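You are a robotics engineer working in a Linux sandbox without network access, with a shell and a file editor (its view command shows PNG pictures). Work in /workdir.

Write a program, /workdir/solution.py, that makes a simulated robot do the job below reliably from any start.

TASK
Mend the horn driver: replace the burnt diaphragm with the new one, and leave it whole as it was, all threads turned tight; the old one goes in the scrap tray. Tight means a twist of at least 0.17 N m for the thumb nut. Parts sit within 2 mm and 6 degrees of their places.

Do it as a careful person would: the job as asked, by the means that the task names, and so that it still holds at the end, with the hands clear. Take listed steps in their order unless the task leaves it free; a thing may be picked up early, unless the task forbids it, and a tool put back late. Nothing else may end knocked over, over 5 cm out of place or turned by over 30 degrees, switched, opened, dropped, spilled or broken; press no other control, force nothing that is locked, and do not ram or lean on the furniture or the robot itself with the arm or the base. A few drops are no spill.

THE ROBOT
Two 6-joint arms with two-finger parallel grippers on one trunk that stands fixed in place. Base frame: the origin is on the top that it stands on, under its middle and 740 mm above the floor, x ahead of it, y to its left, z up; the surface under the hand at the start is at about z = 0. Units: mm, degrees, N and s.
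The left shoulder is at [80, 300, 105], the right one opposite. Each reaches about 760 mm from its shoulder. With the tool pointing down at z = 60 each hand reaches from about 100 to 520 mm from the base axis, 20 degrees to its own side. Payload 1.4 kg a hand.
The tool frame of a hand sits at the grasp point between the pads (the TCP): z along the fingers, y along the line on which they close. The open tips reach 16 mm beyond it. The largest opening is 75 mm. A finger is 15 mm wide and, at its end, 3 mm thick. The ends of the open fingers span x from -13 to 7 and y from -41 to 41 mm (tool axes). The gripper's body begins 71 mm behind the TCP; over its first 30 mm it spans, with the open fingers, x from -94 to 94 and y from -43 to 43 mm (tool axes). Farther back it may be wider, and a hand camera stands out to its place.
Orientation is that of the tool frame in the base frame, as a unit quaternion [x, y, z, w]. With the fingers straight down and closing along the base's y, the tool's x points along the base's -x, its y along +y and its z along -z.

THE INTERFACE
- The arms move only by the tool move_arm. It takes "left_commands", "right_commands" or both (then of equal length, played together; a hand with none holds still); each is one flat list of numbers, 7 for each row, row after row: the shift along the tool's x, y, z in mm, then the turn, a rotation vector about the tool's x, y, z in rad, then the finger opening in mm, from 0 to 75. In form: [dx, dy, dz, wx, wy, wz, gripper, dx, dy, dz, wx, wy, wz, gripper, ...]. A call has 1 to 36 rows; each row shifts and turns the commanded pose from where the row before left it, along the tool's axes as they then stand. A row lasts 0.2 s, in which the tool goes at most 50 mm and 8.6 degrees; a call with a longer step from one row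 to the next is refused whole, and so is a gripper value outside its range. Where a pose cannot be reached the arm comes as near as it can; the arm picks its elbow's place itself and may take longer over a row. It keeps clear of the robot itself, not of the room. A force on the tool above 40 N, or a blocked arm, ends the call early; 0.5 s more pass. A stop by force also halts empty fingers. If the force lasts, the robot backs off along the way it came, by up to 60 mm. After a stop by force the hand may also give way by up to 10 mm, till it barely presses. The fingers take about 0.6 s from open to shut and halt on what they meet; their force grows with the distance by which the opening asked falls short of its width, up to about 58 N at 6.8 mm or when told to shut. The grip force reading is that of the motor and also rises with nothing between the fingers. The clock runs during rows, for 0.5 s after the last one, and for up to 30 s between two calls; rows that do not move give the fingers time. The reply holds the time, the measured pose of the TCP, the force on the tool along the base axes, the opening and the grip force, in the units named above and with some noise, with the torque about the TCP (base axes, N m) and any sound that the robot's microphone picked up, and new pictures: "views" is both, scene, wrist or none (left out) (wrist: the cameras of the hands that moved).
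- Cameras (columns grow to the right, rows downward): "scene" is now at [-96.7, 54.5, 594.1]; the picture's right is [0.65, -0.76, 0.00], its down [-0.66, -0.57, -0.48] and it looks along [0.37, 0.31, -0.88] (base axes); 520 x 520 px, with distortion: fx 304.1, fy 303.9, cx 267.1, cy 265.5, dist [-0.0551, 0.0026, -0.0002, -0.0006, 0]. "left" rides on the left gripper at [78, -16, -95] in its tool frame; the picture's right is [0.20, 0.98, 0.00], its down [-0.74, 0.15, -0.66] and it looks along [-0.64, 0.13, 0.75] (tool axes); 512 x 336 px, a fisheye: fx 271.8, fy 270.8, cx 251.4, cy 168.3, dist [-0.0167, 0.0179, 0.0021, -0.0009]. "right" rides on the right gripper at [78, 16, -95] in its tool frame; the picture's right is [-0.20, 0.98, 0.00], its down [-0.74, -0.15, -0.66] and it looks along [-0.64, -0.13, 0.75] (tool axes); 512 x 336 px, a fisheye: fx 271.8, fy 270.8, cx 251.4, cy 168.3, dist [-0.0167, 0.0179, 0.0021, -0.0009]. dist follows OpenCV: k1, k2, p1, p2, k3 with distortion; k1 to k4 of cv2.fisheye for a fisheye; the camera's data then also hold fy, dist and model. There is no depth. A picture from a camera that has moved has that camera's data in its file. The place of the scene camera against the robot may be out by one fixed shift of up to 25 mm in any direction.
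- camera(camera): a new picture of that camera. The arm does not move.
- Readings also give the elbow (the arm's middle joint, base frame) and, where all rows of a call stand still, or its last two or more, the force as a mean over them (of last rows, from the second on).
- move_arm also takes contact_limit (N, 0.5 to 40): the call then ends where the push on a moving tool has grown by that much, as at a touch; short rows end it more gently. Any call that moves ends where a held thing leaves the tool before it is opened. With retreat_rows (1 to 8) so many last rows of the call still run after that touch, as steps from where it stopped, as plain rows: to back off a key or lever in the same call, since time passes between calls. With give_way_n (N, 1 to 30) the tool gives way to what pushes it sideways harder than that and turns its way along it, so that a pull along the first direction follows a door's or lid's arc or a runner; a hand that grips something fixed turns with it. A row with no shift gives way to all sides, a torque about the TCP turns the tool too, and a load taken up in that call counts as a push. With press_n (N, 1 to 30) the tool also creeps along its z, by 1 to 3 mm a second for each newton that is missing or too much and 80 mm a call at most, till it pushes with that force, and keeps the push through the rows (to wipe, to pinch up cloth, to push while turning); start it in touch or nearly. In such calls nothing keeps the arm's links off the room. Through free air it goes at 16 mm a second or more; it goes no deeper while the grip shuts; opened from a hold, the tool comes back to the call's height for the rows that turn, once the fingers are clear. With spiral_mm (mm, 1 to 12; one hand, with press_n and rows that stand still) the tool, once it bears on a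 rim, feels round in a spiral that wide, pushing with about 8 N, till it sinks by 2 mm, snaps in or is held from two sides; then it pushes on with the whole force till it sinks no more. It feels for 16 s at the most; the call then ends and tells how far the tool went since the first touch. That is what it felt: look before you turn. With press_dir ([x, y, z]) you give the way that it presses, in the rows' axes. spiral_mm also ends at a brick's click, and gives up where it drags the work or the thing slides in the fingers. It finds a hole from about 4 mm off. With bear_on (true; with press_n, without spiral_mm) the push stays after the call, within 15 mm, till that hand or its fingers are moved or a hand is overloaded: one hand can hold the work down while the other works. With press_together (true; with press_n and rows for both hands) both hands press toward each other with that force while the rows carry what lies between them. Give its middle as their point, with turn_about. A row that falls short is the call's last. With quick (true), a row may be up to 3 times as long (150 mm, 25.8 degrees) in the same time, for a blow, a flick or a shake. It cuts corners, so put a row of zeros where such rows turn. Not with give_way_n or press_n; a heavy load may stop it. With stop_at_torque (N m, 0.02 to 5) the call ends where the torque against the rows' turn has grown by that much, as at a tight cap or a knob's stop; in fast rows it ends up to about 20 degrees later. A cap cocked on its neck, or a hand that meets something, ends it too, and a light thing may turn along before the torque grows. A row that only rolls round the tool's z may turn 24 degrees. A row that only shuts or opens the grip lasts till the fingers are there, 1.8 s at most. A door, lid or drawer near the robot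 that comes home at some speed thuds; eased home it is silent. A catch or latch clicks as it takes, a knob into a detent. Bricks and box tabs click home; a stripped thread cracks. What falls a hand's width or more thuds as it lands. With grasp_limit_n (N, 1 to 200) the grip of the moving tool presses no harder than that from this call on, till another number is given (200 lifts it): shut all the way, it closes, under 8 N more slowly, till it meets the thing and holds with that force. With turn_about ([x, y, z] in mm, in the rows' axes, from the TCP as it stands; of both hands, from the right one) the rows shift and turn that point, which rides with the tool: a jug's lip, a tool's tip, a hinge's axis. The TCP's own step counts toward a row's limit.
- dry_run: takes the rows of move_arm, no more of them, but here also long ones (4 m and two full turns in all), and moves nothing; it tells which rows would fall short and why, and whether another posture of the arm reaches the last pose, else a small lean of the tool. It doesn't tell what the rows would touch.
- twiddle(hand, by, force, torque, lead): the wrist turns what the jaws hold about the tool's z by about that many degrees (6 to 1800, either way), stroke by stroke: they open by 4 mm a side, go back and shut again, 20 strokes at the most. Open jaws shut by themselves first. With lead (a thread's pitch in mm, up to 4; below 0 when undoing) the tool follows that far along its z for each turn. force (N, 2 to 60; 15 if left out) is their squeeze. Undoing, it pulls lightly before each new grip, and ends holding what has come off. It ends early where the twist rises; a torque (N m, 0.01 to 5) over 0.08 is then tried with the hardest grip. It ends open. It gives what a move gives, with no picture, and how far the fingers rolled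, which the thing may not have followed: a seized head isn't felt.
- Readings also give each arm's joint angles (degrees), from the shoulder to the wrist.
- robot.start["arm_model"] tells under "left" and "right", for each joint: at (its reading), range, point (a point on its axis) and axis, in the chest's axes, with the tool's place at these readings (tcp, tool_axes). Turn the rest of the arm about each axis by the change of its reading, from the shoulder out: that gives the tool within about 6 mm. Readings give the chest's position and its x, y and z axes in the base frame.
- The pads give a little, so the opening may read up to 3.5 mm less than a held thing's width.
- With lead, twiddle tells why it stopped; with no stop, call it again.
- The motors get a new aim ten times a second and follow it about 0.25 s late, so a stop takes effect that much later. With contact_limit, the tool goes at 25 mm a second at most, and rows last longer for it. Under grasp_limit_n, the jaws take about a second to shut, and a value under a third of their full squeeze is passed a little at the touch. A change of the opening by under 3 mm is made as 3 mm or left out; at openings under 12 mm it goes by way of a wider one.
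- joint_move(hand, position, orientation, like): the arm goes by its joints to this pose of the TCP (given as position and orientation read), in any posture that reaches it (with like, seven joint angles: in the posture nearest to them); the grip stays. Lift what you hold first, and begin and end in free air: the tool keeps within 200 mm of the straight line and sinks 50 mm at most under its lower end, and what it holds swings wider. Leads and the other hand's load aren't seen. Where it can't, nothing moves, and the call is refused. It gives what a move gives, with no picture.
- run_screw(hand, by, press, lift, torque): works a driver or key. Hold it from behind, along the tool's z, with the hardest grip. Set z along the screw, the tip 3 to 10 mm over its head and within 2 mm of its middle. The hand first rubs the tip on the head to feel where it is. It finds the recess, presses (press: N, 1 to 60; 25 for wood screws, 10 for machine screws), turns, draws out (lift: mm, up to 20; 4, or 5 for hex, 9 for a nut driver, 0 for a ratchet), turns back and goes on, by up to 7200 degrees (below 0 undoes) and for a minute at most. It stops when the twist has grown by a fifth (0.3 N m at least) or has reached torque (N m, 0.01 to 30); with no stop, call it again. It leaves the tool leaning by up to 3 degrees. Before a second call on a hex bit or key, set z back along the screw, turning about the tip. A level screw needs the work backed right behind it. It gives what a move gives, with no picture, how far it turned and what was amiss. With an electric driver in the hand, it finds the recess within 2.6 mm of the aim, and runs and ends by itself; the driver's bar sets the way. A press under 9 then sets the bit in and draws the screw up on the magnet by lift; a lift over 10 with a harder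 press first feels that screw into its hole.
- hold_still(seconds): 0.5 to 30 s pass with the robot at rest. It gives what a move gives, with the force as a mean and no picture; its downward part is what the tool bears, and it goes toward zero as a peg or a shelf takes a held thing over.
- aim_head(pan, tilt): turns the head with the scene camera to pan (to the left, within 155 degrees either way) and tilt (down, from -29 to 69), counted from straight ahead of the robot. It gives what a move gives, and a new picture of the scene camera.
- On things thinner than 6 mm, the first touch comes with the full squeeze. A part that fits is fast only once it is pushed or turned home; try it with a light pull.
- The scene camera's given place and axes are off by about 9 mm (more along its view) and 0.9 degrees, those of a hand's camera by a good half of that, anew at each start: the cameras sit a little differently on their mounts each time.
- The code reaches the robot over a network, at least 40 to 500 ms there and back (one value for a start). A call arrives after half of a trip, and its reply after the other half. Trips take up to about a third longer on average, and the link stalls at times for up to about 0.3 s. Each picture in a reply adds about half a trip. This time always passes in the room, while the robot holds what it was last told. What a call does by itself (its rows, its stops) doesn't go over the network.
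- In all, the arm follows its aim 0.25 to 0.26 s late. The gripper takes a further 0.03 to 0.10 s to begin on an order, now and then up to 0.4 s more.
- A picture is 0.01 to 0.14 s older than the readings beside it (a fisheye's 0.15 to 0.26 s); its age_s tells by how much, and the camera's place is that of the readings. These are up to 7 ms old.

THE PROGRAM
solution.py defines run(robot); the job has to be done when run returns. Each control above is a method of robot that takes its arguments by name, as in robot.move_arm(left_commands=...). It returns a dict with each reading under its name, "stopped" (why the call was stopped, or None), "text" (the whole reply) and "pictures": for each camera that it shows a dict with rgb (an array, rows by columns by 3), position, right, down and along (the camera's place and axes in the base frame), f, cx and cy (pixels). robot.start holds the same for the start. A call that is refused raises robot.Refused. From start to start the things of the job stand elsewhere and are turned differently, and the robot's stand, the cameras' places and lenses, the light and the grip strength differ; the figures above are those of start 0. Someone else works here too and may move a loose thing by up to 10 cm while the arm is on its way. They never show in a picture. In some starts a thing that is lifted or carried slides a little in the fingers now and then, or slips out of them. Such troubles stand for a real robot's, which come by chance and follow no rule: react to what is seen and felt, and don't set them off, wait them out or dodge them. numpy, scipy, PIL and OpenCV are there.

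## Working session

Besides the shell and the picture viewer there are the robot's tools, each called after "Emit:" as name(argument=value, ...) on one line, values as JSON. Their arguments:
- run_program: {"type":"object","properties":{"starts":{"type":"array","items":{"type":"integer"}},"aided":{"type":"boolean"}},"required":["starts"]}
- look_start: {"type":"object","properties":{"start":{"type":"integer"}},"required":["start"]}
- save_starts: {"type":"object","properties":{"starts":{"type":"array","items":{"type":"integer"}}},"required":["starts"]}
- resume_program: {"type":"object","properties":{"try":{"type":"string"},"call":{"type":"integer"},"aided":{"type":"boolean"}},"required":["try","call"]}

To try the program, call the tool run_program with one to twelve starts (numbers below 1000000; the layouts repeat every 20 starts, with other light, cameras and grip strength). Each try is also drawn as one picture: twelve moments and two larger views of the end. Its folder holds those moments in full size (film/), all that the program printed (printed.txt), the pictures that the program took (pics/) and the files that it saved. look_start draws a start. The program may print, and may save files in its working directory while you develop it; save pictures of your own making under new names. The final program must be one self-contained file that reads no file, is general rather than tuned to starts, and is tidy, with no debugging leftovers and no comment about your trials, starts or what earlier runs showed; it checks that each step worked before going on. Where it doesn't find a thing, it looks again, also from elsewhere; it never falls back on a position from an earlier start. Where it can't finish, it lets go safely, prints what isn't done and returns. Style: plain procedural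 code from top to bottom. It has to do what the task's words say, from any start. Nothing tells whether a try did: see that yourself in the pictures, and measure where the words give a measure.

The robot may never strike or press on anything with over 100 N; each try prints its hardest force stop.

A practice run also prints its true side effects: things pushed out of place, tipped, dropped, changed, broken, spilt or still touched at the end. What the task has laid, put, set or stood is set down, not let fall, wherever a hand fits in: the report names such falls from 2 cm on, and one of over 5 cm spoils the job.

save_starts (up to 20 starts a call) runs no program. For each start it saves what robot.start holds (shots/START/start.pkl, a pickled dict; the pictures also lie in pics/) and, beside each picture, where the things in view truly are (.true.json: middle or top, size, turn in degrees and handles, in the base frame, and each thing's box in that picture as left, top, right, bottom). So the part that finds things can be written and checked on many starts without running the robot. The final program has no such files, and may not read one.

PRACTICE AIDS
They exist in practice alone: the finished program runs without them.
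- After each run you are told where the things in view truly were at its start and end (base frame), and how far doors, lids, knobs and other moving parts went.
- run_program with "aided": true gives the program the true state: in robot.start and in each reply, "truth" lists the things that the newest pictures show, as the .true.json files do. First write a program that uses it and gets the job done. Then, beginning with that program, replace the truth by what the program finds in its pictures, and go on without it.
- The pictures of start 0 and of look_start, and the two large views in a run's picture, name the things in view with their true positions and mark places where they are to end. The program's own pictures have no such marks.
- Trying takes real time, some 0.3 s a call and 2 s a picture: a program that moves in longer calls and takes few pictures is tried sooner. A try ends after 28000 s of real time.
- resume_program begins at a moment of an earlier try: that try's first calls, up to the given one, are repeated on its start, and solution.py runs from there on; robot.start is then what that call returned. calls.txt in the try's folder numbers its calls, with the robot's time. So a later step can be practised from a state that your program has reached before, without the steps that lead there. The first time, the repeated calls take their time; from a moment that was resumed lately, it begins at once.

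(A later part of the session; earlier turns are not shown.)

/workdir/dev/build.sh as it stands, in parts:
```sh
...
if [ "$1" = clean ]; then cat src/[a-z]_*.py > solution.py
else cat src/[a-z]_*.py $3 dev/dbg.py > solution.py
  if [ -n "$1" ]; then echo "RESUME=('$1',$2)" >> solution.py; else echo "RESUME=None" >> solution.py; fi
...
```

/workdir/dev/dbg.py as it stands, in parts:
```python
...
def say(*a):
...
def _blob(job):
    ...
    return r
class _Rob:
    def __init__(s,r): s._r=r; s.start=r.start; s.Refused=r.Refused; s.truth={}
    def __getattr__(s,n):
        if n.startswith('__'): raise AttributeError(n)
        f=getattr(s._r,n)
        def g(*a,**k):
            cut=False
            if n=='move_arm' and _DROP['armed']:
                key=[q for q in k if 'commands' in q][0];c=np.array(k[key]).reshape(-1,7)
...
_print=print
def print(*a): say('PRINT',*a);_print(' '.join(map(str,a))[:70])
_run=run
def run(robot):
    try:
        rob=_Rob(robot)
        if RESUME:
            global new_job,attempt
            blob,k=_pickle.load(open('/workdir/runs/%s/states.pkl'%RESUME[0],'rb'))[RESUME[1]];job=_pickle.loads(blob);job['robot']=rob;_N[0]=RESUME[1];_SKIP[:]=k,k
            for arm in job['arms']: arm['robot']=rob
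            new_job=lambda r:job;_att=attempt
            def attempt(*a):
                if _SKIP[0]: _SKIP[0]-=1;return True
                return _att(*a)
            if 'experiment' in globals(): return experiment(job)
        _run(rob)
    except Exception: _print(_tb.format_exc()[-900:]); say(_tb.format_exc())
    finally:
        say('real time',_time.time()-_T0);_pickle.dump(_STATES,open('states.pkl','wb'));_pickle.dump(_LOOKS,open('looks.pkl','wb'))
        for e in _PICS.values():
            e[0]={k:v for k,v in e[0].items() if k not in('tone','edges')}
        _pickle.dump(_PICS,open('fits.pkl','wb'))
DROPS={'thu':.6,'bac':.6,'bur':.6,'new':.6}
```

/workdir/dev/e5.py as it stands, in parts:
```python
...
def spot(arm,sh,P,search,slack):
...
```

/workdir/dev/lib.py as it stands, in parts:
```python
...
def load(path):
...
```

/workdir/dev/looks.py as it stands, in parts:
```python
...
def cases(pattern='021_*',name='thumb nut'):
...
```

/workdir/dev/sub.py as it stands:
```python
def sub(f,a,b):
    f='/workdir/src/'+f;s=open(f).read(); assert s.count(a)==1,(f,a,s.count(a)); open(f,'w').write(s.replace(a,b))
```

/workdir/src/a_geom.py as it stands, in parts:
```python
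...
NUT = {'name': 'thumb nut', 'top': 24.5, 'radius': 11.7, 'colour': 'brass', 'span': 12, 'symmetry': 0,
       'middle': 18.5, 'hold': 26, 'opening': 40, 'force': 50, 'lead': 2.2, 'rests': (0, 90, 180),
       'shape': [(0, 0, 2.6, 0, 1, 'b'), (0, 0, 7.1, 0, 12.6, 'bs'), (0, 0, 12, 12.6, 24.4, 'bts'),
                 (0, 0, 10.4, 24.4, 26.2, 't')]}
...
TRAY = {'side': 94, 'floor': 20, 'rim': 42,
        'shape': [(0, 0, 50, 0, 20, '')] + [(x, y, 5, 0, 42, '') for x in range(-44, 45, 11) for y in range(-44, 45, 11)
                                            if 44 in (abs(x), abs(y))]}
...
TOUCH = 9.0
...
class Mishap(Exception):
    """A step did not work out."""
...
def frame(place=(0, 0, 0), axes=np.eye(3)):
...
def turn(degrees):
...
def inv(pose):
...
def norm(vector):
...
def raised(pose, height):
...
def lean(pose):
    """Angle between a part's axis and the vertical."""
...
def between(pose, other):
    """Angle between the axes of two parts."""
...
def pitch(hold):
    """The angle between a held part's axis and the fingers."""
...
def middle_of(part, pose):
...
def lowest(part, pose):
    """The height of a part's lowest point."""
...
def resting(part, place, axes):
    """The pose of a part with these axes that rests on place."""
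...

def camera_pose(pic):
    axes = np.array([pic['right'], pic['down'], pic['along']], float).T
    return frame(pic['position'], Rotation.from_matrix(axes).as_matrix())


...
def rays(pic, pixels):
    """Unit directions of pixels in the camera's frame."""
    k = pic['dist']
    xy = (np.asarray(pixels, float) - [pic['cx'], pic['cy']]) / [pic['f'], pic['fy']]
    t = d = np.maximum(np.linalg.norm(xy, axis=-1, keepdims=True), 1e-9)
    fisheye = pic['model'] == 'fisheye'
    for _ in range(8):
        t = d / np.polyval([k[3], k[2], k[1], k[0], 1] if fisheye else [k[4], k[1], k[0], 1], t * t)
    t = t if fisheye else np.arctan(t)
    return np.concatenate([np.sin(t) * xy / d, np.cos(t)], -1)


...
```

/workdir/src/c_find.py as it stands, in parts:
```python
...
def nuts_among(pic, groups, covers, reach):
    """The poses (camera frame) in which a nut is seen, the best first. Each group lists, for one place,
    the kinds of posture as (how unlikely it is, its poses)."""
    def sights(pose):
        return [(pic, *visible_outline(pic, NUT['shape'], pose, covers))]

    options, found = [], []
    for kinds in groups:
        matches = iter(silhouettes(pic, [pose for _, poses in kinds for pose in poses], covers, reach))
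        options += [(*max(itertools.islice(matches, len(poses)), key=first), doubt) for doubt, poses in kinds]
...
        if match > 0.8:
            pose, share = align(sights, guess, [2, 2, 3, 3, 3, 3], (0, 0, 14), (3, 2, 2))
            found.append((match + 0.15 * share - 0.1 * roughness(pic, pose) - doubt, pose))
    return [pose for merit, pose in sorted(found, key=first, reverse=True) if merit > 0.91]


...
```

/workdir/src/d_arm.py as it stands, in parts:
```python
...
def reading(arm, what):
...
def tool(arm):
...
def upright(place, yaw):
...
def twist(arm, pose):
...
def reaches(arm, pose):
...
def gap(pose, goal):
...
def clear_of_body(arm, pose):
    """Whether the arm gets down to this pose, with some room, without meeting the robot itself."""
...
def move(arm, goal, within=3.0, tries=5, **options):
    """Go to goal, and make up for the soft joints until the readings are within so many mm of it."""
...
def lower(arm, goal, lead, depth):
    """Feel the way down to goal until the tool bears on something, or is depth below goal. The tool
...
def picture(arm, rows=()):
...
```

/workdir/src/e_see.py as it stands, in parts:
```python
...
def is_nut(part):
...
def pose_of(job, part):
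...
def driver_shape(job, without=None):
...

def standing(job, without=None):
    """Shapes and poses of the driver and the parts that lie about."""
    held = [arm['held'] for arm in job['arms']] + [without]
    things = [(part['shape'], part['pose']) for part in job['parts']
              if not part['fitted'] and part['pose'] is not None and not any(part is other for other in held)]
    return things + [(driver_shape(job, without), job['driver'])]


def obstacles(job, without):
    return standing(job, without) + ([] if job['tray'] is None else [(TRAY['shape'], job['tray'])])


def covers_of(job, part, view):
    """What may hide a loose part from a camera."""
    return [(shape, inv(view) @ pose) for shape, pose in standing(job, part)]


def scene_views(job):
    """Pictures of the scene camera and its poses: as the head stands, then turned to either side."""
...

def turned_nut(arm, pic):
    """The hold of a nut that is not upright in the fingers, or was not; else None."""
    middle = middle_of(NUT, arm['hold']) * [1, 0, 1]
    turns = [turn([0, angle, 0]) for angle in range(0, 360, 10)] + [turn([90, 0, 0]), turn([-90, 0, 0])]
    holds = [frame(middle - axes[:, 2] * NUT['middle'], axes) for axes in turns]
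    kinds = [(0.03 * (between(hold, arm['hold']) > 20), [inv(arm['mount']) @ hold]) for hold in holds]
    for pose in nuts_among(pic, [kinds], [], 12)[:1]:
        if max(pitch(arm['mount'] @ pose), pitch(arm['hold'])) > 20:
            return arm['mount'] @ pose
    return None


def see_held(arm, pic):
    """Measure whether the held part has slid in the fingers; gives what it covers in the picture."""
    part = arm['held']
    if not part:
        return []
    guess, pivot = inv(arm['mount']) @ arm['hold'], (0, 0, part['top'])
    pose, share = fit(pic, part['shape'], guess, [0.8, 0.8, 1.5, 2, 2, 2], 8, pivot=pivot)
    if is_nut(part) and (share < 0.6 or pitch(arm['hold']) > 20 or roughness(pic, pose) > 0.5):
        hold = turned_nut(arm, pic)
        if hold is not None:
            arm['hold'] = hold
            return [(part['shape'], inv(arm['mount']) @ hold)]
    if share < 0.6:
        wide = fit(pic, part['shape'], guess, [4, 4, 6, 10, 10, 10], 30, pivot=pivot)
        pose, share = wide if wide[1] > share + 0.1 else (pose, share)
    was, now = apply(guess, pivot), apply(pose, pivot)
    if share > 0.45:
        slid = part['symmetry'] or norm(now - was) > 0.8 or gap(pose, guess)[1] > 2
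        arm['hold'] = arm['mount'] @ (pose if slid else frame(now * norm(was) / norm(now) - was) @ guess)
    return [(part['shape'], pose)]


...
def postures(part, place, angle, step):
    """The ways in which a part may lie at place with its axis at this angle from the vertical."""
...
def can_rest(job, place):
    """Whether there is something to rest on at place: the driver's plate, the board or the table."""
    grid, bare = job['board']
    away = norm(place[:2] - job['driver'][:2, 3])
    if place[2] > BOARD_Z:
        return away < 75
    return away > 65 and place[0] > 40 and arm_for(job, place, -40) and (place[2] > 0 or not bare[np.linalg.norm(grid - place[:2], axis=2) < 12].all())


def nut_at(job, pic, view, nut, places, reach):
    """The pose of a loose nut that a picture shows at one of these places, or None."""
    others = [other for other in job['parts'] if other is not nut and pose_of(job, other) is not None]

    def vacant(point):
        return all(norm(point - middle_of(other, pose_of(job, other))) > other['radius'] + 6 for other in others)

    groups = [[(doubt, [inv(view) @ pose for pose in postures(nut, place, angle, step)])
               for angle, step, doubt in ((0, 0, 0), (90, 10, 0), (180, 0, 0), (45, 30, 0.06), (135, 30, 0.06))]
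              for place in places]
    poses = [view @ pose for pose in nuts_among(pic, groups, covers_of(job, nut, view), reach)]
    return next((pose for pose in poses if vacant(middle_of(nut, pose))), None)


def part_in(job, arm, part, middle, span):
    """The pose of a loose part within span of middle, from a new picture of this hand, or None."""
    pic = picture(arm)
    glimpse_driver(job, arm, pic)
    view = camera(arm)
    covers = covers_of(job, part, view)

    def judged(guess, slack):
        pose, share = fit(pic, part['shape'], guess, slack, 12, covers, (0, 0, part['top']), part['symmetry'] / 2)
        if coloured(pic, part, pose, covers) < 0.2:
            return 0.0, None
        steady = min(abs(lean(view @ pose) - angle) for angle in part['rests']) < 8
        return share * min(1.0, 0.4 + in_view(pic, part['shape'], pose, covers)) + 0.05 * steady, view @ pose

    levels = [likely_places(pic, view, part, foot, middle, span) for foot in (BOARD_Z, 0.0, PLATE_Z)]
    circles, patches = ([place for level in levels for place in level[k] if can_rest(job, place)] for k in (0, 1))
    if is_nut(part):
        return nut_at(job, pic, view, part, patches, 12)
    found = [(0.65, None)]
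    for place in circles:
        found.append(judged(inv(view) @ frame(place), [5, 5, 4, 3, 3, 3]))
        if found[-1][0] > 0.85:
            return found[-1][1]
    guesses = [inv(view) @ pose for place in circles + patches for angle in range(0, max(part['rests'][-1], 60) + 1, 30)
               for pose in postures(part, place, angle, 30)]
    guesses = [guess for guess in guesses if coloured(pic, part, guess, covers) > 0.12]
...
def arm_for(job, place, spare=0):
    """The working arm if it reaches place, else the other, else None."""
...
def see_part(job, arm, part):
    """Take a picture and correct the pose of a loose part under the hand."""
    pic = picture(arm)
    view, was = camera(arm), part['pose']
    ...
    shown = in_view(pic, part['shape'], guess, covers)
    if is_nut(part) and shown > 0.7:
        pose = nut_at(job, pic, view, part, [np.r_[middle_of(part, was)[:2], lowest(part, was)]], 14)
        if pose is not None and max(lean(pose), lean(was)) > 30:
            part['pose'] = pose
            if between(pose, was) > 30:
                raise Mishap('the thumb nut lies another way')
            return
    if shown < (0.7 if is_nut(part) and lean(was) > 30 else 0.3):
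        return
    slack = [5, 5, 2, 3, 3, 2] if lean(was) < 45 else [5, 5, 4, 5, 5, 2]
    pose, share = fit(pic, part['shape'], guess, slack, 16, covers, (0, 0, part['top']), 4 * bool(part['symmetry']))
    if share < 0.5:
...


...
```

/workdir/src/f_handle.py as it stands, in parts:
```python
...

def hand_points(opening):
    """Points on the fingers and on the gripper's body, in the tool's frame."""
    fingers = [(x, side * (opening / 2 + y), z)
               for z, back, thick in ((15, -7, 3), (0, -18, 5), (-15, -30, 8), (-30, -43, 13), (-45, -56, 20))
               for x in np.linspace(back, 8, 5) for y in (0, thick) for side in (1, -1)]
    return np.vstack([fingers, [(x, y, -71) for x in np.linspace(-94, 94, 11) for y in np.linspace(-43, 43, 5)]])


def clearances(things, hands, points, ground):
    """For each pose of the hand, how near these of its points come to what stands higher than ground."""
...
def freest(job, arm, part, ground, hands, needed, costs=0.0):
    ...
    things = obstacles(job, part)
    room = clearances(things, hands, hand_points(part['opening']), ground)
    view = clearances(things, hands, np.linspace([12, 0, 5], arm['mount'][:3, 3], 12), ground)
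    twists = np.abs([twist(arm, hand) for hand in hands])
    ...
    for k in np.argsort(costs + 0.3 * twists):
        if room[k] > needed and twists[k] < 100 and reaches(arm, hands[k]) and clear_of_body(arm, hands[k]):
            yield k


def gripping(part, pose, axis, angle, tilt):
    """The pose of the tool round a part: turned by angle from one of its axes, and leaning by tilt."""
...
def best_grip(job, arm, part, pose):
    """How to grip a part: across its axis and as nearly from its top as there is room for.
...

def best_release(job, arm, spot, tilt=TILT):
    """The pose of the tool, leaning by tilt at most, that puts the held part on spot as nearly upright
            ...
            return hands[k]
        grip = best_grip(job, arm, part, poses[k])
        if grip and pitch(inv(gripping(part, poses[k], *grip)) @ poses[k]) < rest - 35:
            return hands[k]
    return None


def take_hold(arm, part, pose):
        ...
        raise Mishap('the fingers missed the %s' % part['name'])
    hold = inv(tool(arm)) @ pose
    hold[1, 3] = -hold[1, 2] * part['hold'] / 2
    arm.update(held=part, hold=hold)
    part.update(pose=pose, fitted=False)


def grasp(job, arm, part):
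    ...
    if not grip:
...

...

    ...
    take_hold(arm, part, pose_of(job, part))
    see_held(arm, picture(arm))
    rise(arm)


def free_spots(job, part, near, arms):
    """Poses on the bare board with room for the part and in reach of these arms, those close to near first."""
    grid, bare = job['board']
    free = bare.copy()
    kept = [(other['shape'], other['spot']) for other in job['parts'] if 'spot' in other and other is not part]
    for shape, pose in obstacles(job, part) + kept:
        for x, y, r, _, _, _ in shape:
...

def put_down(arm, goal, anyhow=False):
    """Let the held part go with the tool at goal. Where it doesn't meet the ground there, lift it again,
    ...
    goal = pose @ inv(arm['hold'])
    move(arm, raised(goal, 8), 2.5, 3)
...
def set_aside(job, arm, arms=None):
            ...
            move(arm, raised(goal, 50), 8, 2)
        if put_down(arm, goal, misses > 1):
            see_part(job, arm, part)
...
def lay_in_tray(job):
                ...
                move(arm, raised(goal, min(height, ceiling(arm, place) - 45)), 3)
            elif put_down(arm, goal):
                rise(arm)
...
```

```bash
cd /workdir && for d in runs/02[013]_*; do grep -B1 "<take_hold thumb" $d/log.txt | grep -oE " w [0-9.]+|pitch [0-9]+" | tr -d '\n' | sed 's/ w / /g; s/pitch /\//g'; echo; done | tail -14
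python3 - <<'E'
exec(open('dev/sub.py').read())
s=open('src/e_see.py').read()
a=s.index('def turned_nut(');b=s.index('def see_held(')
s=s[:a]+'''def turned_nut(arm, pic):
    """The hold of a nut that is not upright in the fingers, or was not; else None."""
    was = arm['hold']
    axes = [turn([0, angle, 0])[:, 2] for angle in range(0, 360, 10)] + [[0, 1, 0], [0, -1, 0]]
    kinds = [(0, [inv(arm['mount']) @ pointed(NUT, was, axis)]) for axis in axes]
    for pose in nuts_among(pic, [kinds + [(-0.06, [inv(arm['mount']) @ was])]], [], 12)[:1]:
        if max(pitch(arm['mount'] @ pose), pitch(was)) > 20:
            return arm['mount'] @ pose
    return None


'''+s[b:]
a=s.index('def nut_at(');b=s.index('def part_in(')
s=s[:a]+'''def nut_at(job, pic, view, nut, places, expected=()):
    """The pose of a loose nut that a picture shows at one of these places, or None.
    Expected poses are preferred."""
    others = [other for other in job['parts'] if other is not nut and pose_of(job, other) is not None]

    def vacant(point):
        return all(norm(point - middle_of(other, pose_of(job, other))) > other['radius'] + 6 for other in others)

    def kinds(place):
        for angle, step, doubt in ((0, 0, 0), (90, 10, 0), (180, 0, 0), (45, 30, 0.06), (135, 30, 0.06)):
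            poses = [inv(view) @ pose for pose in postures(nut, place, angle, step)]
            yield from ((doubt, poses[k:k + 12]) for k in range(0, len(poses), 12))
        yield from ((-0.08, [inv(view) @ pose]) for pose in expected)

    poses = nuts_among(pic, [list(kinds(place)) for place in places], covers_of(job, nut, view), 14)
    return next((view @ pose for pose in poses if vacant(middle_of(nut, view @ pose))), None)


'''+s[b:]
s=s.replace("nut_at(job, pic, view, part, patches, 12)","nut_at(job, pic, view, part, patches)")
a=s.index("    if is_nut(part) and shown > 0.7:");b=s.index("    slack = [5, 5, 2, 3, 3, 2]")
s=s[:a]+'''    if is_nut(part) and shown > 0.7:
        pose = nut_at(job, pic, view, part, [np.r_[middle_of(part, was)[:2], lowest(part, was)]], [was])
        if pose is not None and between(pose, was) > 25:
            part['pose'] = pose
            raise Mishap('the thumb nut lies another way')
        if pose is not None and lean(was) > 25:
            part['pose'] = frame(middle_of(part, pose) - middle_of(part, was)) @ was
    if shown < 0.3 or is_nut(part) and lean(was) > 25:
        return
'''+s[b:]
s=s.replace('''    return away > 65 and place[0] > 40 and arm_for(job, place, -40) and (place[2] > 0 or not bare[np.linalg.norm(grid - place[:2], axis=2) < 12].all())''','''    on_board = bare[np.linalg.norm(grid - place[:2], axis=2) < 12].all()
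    return away > 65 and place[0] > 40 and arm_for(job, place, -40) and (place[2] > 0 or not on_board)''')
s=s.replace("for shape, pose in standing(job, part)]","for shape, pose in obstacles(job, part)]")
a=s.index('def standing(');b=s.index('def covers_of(')
s=s[:a]+'''def obstacles(job, without):
    """Shapes and poses of the driver, the tray and the parts that lie about."""
    held = [arm['held'] for arm in job['arms']] + [without]
    things = [(part['shape'], part['pose']) for part in job['parts']
              if not part['fitted'] and not any(part is other for other in held)]
    things += [(driver_shape(job, without), job['driver']), (TRAY['shape'], job['tray'])]
    return [(shape, pose) for shape, pose in things if pose is not None]


'''+s[b:]
open('src/e_see.py','w').write(s)
sub('a_geom.py','''def camera_pose(''','''def pointed(part, pose, axis):
    """A part's pose, swung about its middle the shortest way to have this axis."""
    swing = Rotation.align_vectors([axis], [pose[:3, 2]])[0].as_matrix()
    return frame(middle_of(part, pose) - np.multiply(axis, part['middle']), swing @ pose[:3, :3])


def camera_pose(''')
sub('c_find.py',"for match, guess, doubt in sorted(options, key=first, reverse=True)[:16]:\n        if match > 0.8:","for match, guess, doubt in sorted(options, key=lambda option: option[2] - option[0])[:16]:\n        if match > 0.75:")
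sub('f_handle.py','''    see_held(arm, picture(arm))
    goal = pose @ inv(arm['hold'])
    move(arm, raised(goal, 8), 2.5, 3)
    level = 25 if anyhow else 5 if arm['offsets'].any() and pitch(arm['hold']) < 20 else 9
    landed = abs(lower(arm, goal, 2, level + 1)) < level
''','''    see_held(arm, picture(arm))
    turned = gap(goal, pose @ inv(arm['hold']))[1]
    if turned < 8:
        goal = pose @ inv(arm['hold'])
    level = 25 if anyhow else 5 if arm is job['arm'] and pitch(arm['hold']) < 20 else 12
    landed = False
    if turned < 20 or anyhow:
        move(arm, raised(goal, 8), 2.5, 3, contact_limit=None if level < 10 else TOUCH)
        landed = abs(lower(arm, goal, 2, level + 1)) < level
''')
sub('f_handle.py',"def put_down(arm, goal,","def put_down(job, arm, goal,")
sub('f_handle.py',"if put_down(arm, goal, misses","if put_down(job, arm, goal, misses")
sub('f_handle.py',"elif put_down(arm, goal)","elif put_down(job, arm, goal)")
sub('f_handle.py',", 2.5, 3, contact_limit=None if level < 10 else TOUCH)",", 2.5, 3)")
sub('f_handle.py',"move(arm, raised(goal, 8), 2.5, 3)","move(arm, raised(goal, 8 if level < 10 else 12), 2.5, 3)")
sub('f_handle.py','''def hand_points(opening):
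    """Points on the fingers and on the gripper's body, in the tool's frame."""
    fingers = [(x, side * (opening / 2 + y), z)
               for z, back, thick in ((15, -7, 3), (0, -18, 5), (-15, -30, 8), (-30, -43, 13), (-45, -56, 20))
               for x in np.linspace(back, 8, 5) for y in (0, thick) for side in (1, -1)]
    return np.vstack([fingers, [(x, y, -71) for x in np.linspace(-94, 94, 11) for y in np.linspace(-43, 43, 5)]])
''','''BODY = np.array([(x, y, -71) for x in np.linspace(-94, 94, 15) for y in np.linspace(-43, 43, 7)])


def finger_points(opening):
    return np.array([(x, side * (opening / 2 + y), z)
                     for z, back, thick in ((15, -7, 3), (0, -18, 5), (-15, -30, 8), (-30, -43, 13), (-45, -56, 20))
                     for x in np.linspace(back, 8, 5) for y in (0, thick) for side in (1, -1)])
''')
sub('f_handle.py',"    room = clearances(things, hands, hand_points(part['opening']), ground)\n","    body = clearances(things, hands, BODY, ground)\n    room = np.minimum(clearances(things, hands, finger_points(part['opening']), ground), body)\n")
sub('f_handle.py',"        if room[k] > needed and twists[k] < 100 and reaches(arm, hands[k]) and clear_of_body(arm, hands[k]):","        fits = room[k] > needed and body[k] > 2 and twists[k] < 100\n        if fits and reaches(arm, hands[k]) and clear_of_body(arm, hands[k]):")
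sub('f_handle.py','''        grip = best_grip(job, arm, part, poses[k])
        if grip and pitch(inv(gripping(part, poses[k], *grip)) @ poses[k]) < rest - 35:
            return hands[k]
    return None
''','''        if all(grip_turns(job, arm, part, resting(part, spot[:3, 3], turn([0, 0, error]) @ poses[k][:3, :3]))
               for error in (-12, 12)):
            return hands[k]
    return None
''')
sub('f_handle.py','def best_release(','''def grip_turns(job, arm, part, pose):
    """Whether a fallen part at pose would be gripped so that it can be turned towards the upright."""
    grip = best_grip(job, arm, part, pose)
    return grip and pitch(inv(gripping(part, pose, *grip)) @ pose) < lean(pose) - 35


def best_release(''')
sub('z_main.py',"for _ in range(8):","for _ in range(10):")
E
python3 -c "
import scipy;print(scipy.__version__)
from scipy.spatial.transform import Rotation as R;print(R.align_vectors([[0,0,1]],[[0,0,-1]])[0].as_rotvec(),R.align_vectors([[0,1,0]],[[0,0,-1]])[0].as_rotvec())"
```

```text
/17/0/6/91/44/1 22.7/0 23.0/0/0
/0
/2/5 22.7/1/0 22.7/6
/16 22.8/1/2/39/2 22.8/4
 22.8/1/1 22.8/1
 22.9/1 22.9/1 22.9/0
/1 22.7/0/90/90/90/91 23.0/91
/1/89/46
/129 22.7/91/89/49 22.7/0/89/48/1 22.7/0/0 22.7/1/1/1 22.7/1

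/47/90
 22.8/2/1/1
/94/91/91/91/50/0 22.8/1/1 22.8/1
/0 22.8/0/1
1.16.1
[ 0.         -3.14159265  0.        ] [1.57079633 0.         0.        ]
```

```bash
cd /workdir && for d in runs/02[13]_*; do grep -v "  truth" $d/log.txt | grep -B1 "<take_hold thumb" | grep -oE " w [0-9.]+|pitch [0-9]+" | tr -d '\n' | sed 's/ w / /g; s/pitch /\//g'; echo; done; grep -h -A4 "<take_hold thumb" runs/023_start1011/log.txt | grep -oE " w [0-9.]+ [0-9.]+" | tr '\n' ' '
```

```text
 22.7/17 22.7/0 22.7/6 23.0/91 23.0/44 22.7/1 22.7/0 23.0/0 22.7/0
 22.6/0
 22.7/2 22.7/5 22.7/1 22.7/0 22.7/6
 22.6/16 22.8/1 22.8/2 22.8/39 22.8/2 22.8/4
 22.8/1 22.8/1 22.8/1
 22.9/1 22.9/1 22.9/0
 22.7/1 22.7/0 23.0/90 23.0/90 22.7/90 23.0/91 23.0/91
 22.9/1 25.5/89 22.9/46
 22.7/129 22.7/91 25.5/89 22.7/49 22.7/0 25.5/89 23.0/48 22.7/1 22.7/0 22.7/0 22.7/1 22.7/1 22.7/1 22.7/1

 25.2/47 25.6/90
 22.8/2 22.8/1 22.8/1
 23.0/94 22.8/91 22.8/91 23.0/91 22.8/50 22.8/0 22.8/1 22.8/1 22.8/1
 22.8/0 22.8/0 22.8/1
 w 25.2 50.4  w 25.2 50.0  w 25.6 50.8  w 25.6 50.4 
```

```bash
cd /workdir && python3 - <<'E'
exec(open('dev/sub.py').read())
sub('f_handle.py',"""    hold = inv(tool(arm)) @ pose
    hold[1, 3]""","""    hold = inv(tool(arm)) @ pose
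    if is_nut(part) and (reading(arm, 'width') > 24.2) != (abs(hold[1, 2]) > 0.7):
        raise Mishap('the thumb nut sits askew in the fingers')
    hold[1, 3]""")
s=open('dev/dbg.py').read()
s=s.replace("DROPS={'thu':.6,'bac':.6,'bur':.6,'new':.6}","DROPS={'thu':.4,'bac':.3,'bur':.3,'new':.3}")
s=s.replace("class _Rob:","""_PARTS={};_see_part=see_part
def see_part(job,arm,part):
    b=_blob(job)
    try: _see_part(job,arm,part)
    finally: _PARTS[_N[0]]=(b,arm['name'],[p is part for p in job['parts']].index(True),job['robot'].truth)
class _Rob:""").replace("_pickle.dump(_LOOKS,open('looks.pkl','wb'))","_pickle.dump(_LOOKS,open('looks.pkl','wb'));_pickle.dump(_PARTS,open('parts.pkl','wb'))")
s=s.replace("def print(*a): say('PRINT',*a);_print(' '.join(map(str,a))[:70])","def print(*a):\n    say('PRINT',*a)\n    if 'Trying' not in a[0]: _print(' '.join(map(str,a))[:50])")
open('dev/dbg.py','w').write(s)
E
dev/build.sh; python3 dev/lint.py; cat > /tmp/d9.py <<'E'
exec(open('/workdir/dev/looks.py').read())
import time
cs=list(cases('023_start1000'));c=[c for c in cs if c['call']==377][0]
job,arm,part=c['job'],c['arm'],c['part']
class R:
    def dry_run(s,**k): return {'text':''}
for a in job['arms']: a['robot']=R()
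picture=lambda arm:c['pic']
t=time.time();part['pose']=part_in(job,arm,part,c['middle'],130);print(np.round(part['pose'][:3,3]),lean(part['pose']),time.time()-t)
see_part(job,arm,part);print(best_grip(job,arm,part,part['pose']))
g=gripping(part,part['pose'],2,180,0);arm['held']=part;arm['hold']=inv(g)@part['pose']
for spot in free_spots(job,part,g[:3,3],[arm])[:8]:
    t=time.time();h=best_release(job,arm,spot);print(np.round(spot[:2,3]),None if h is None else (int(lean(h)),int(twist(arm,h))),round(time.time()-t,1))
F=pickle.load(open('/workdir/runs/023_start1011/fits.pkl','rb'))
for k in (183,191,226):
    pic,fits=F[k];a={'held':NUT,'mount':pic['mount'],'hold':pic['mount']@fits[0][1]};h=turned_nut(a,dict(pic));print(k,pitch(a['hold']),None if h is None else (pitch(h),gap(h,a['hold'])))
E
python3 /tmp/d9.py
```

```text
unused [] long []
[403. 229.  28.] 90.21664233023253 1.263981819152832
(2, np.float64(180.0), -42.0)
[389. 218.] (179, 44) 0.1
[377. 239.] (179, 70) 0.1
[386. 194.] (179, 33) 0.1
[383. 263.] (179, 81) 0.2
[368. 176.] (179, 36) 0.1
[392. 170.] (179, 36) 0.1
[347. 164.] (179, 25) 0.1
[374. 152.] (179, 25) 0.1
183 47.885509898315945 (48.0683551903015, (1.4424714696154677, 1.2114887847921973))
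191 49.47085388934363 (10.813215950632667, (12.886381375850215, 38.71687457400478))
226 90.19456551396739 (90.30404750971425, (1.141317060102837, 0.5248478570188984))
```

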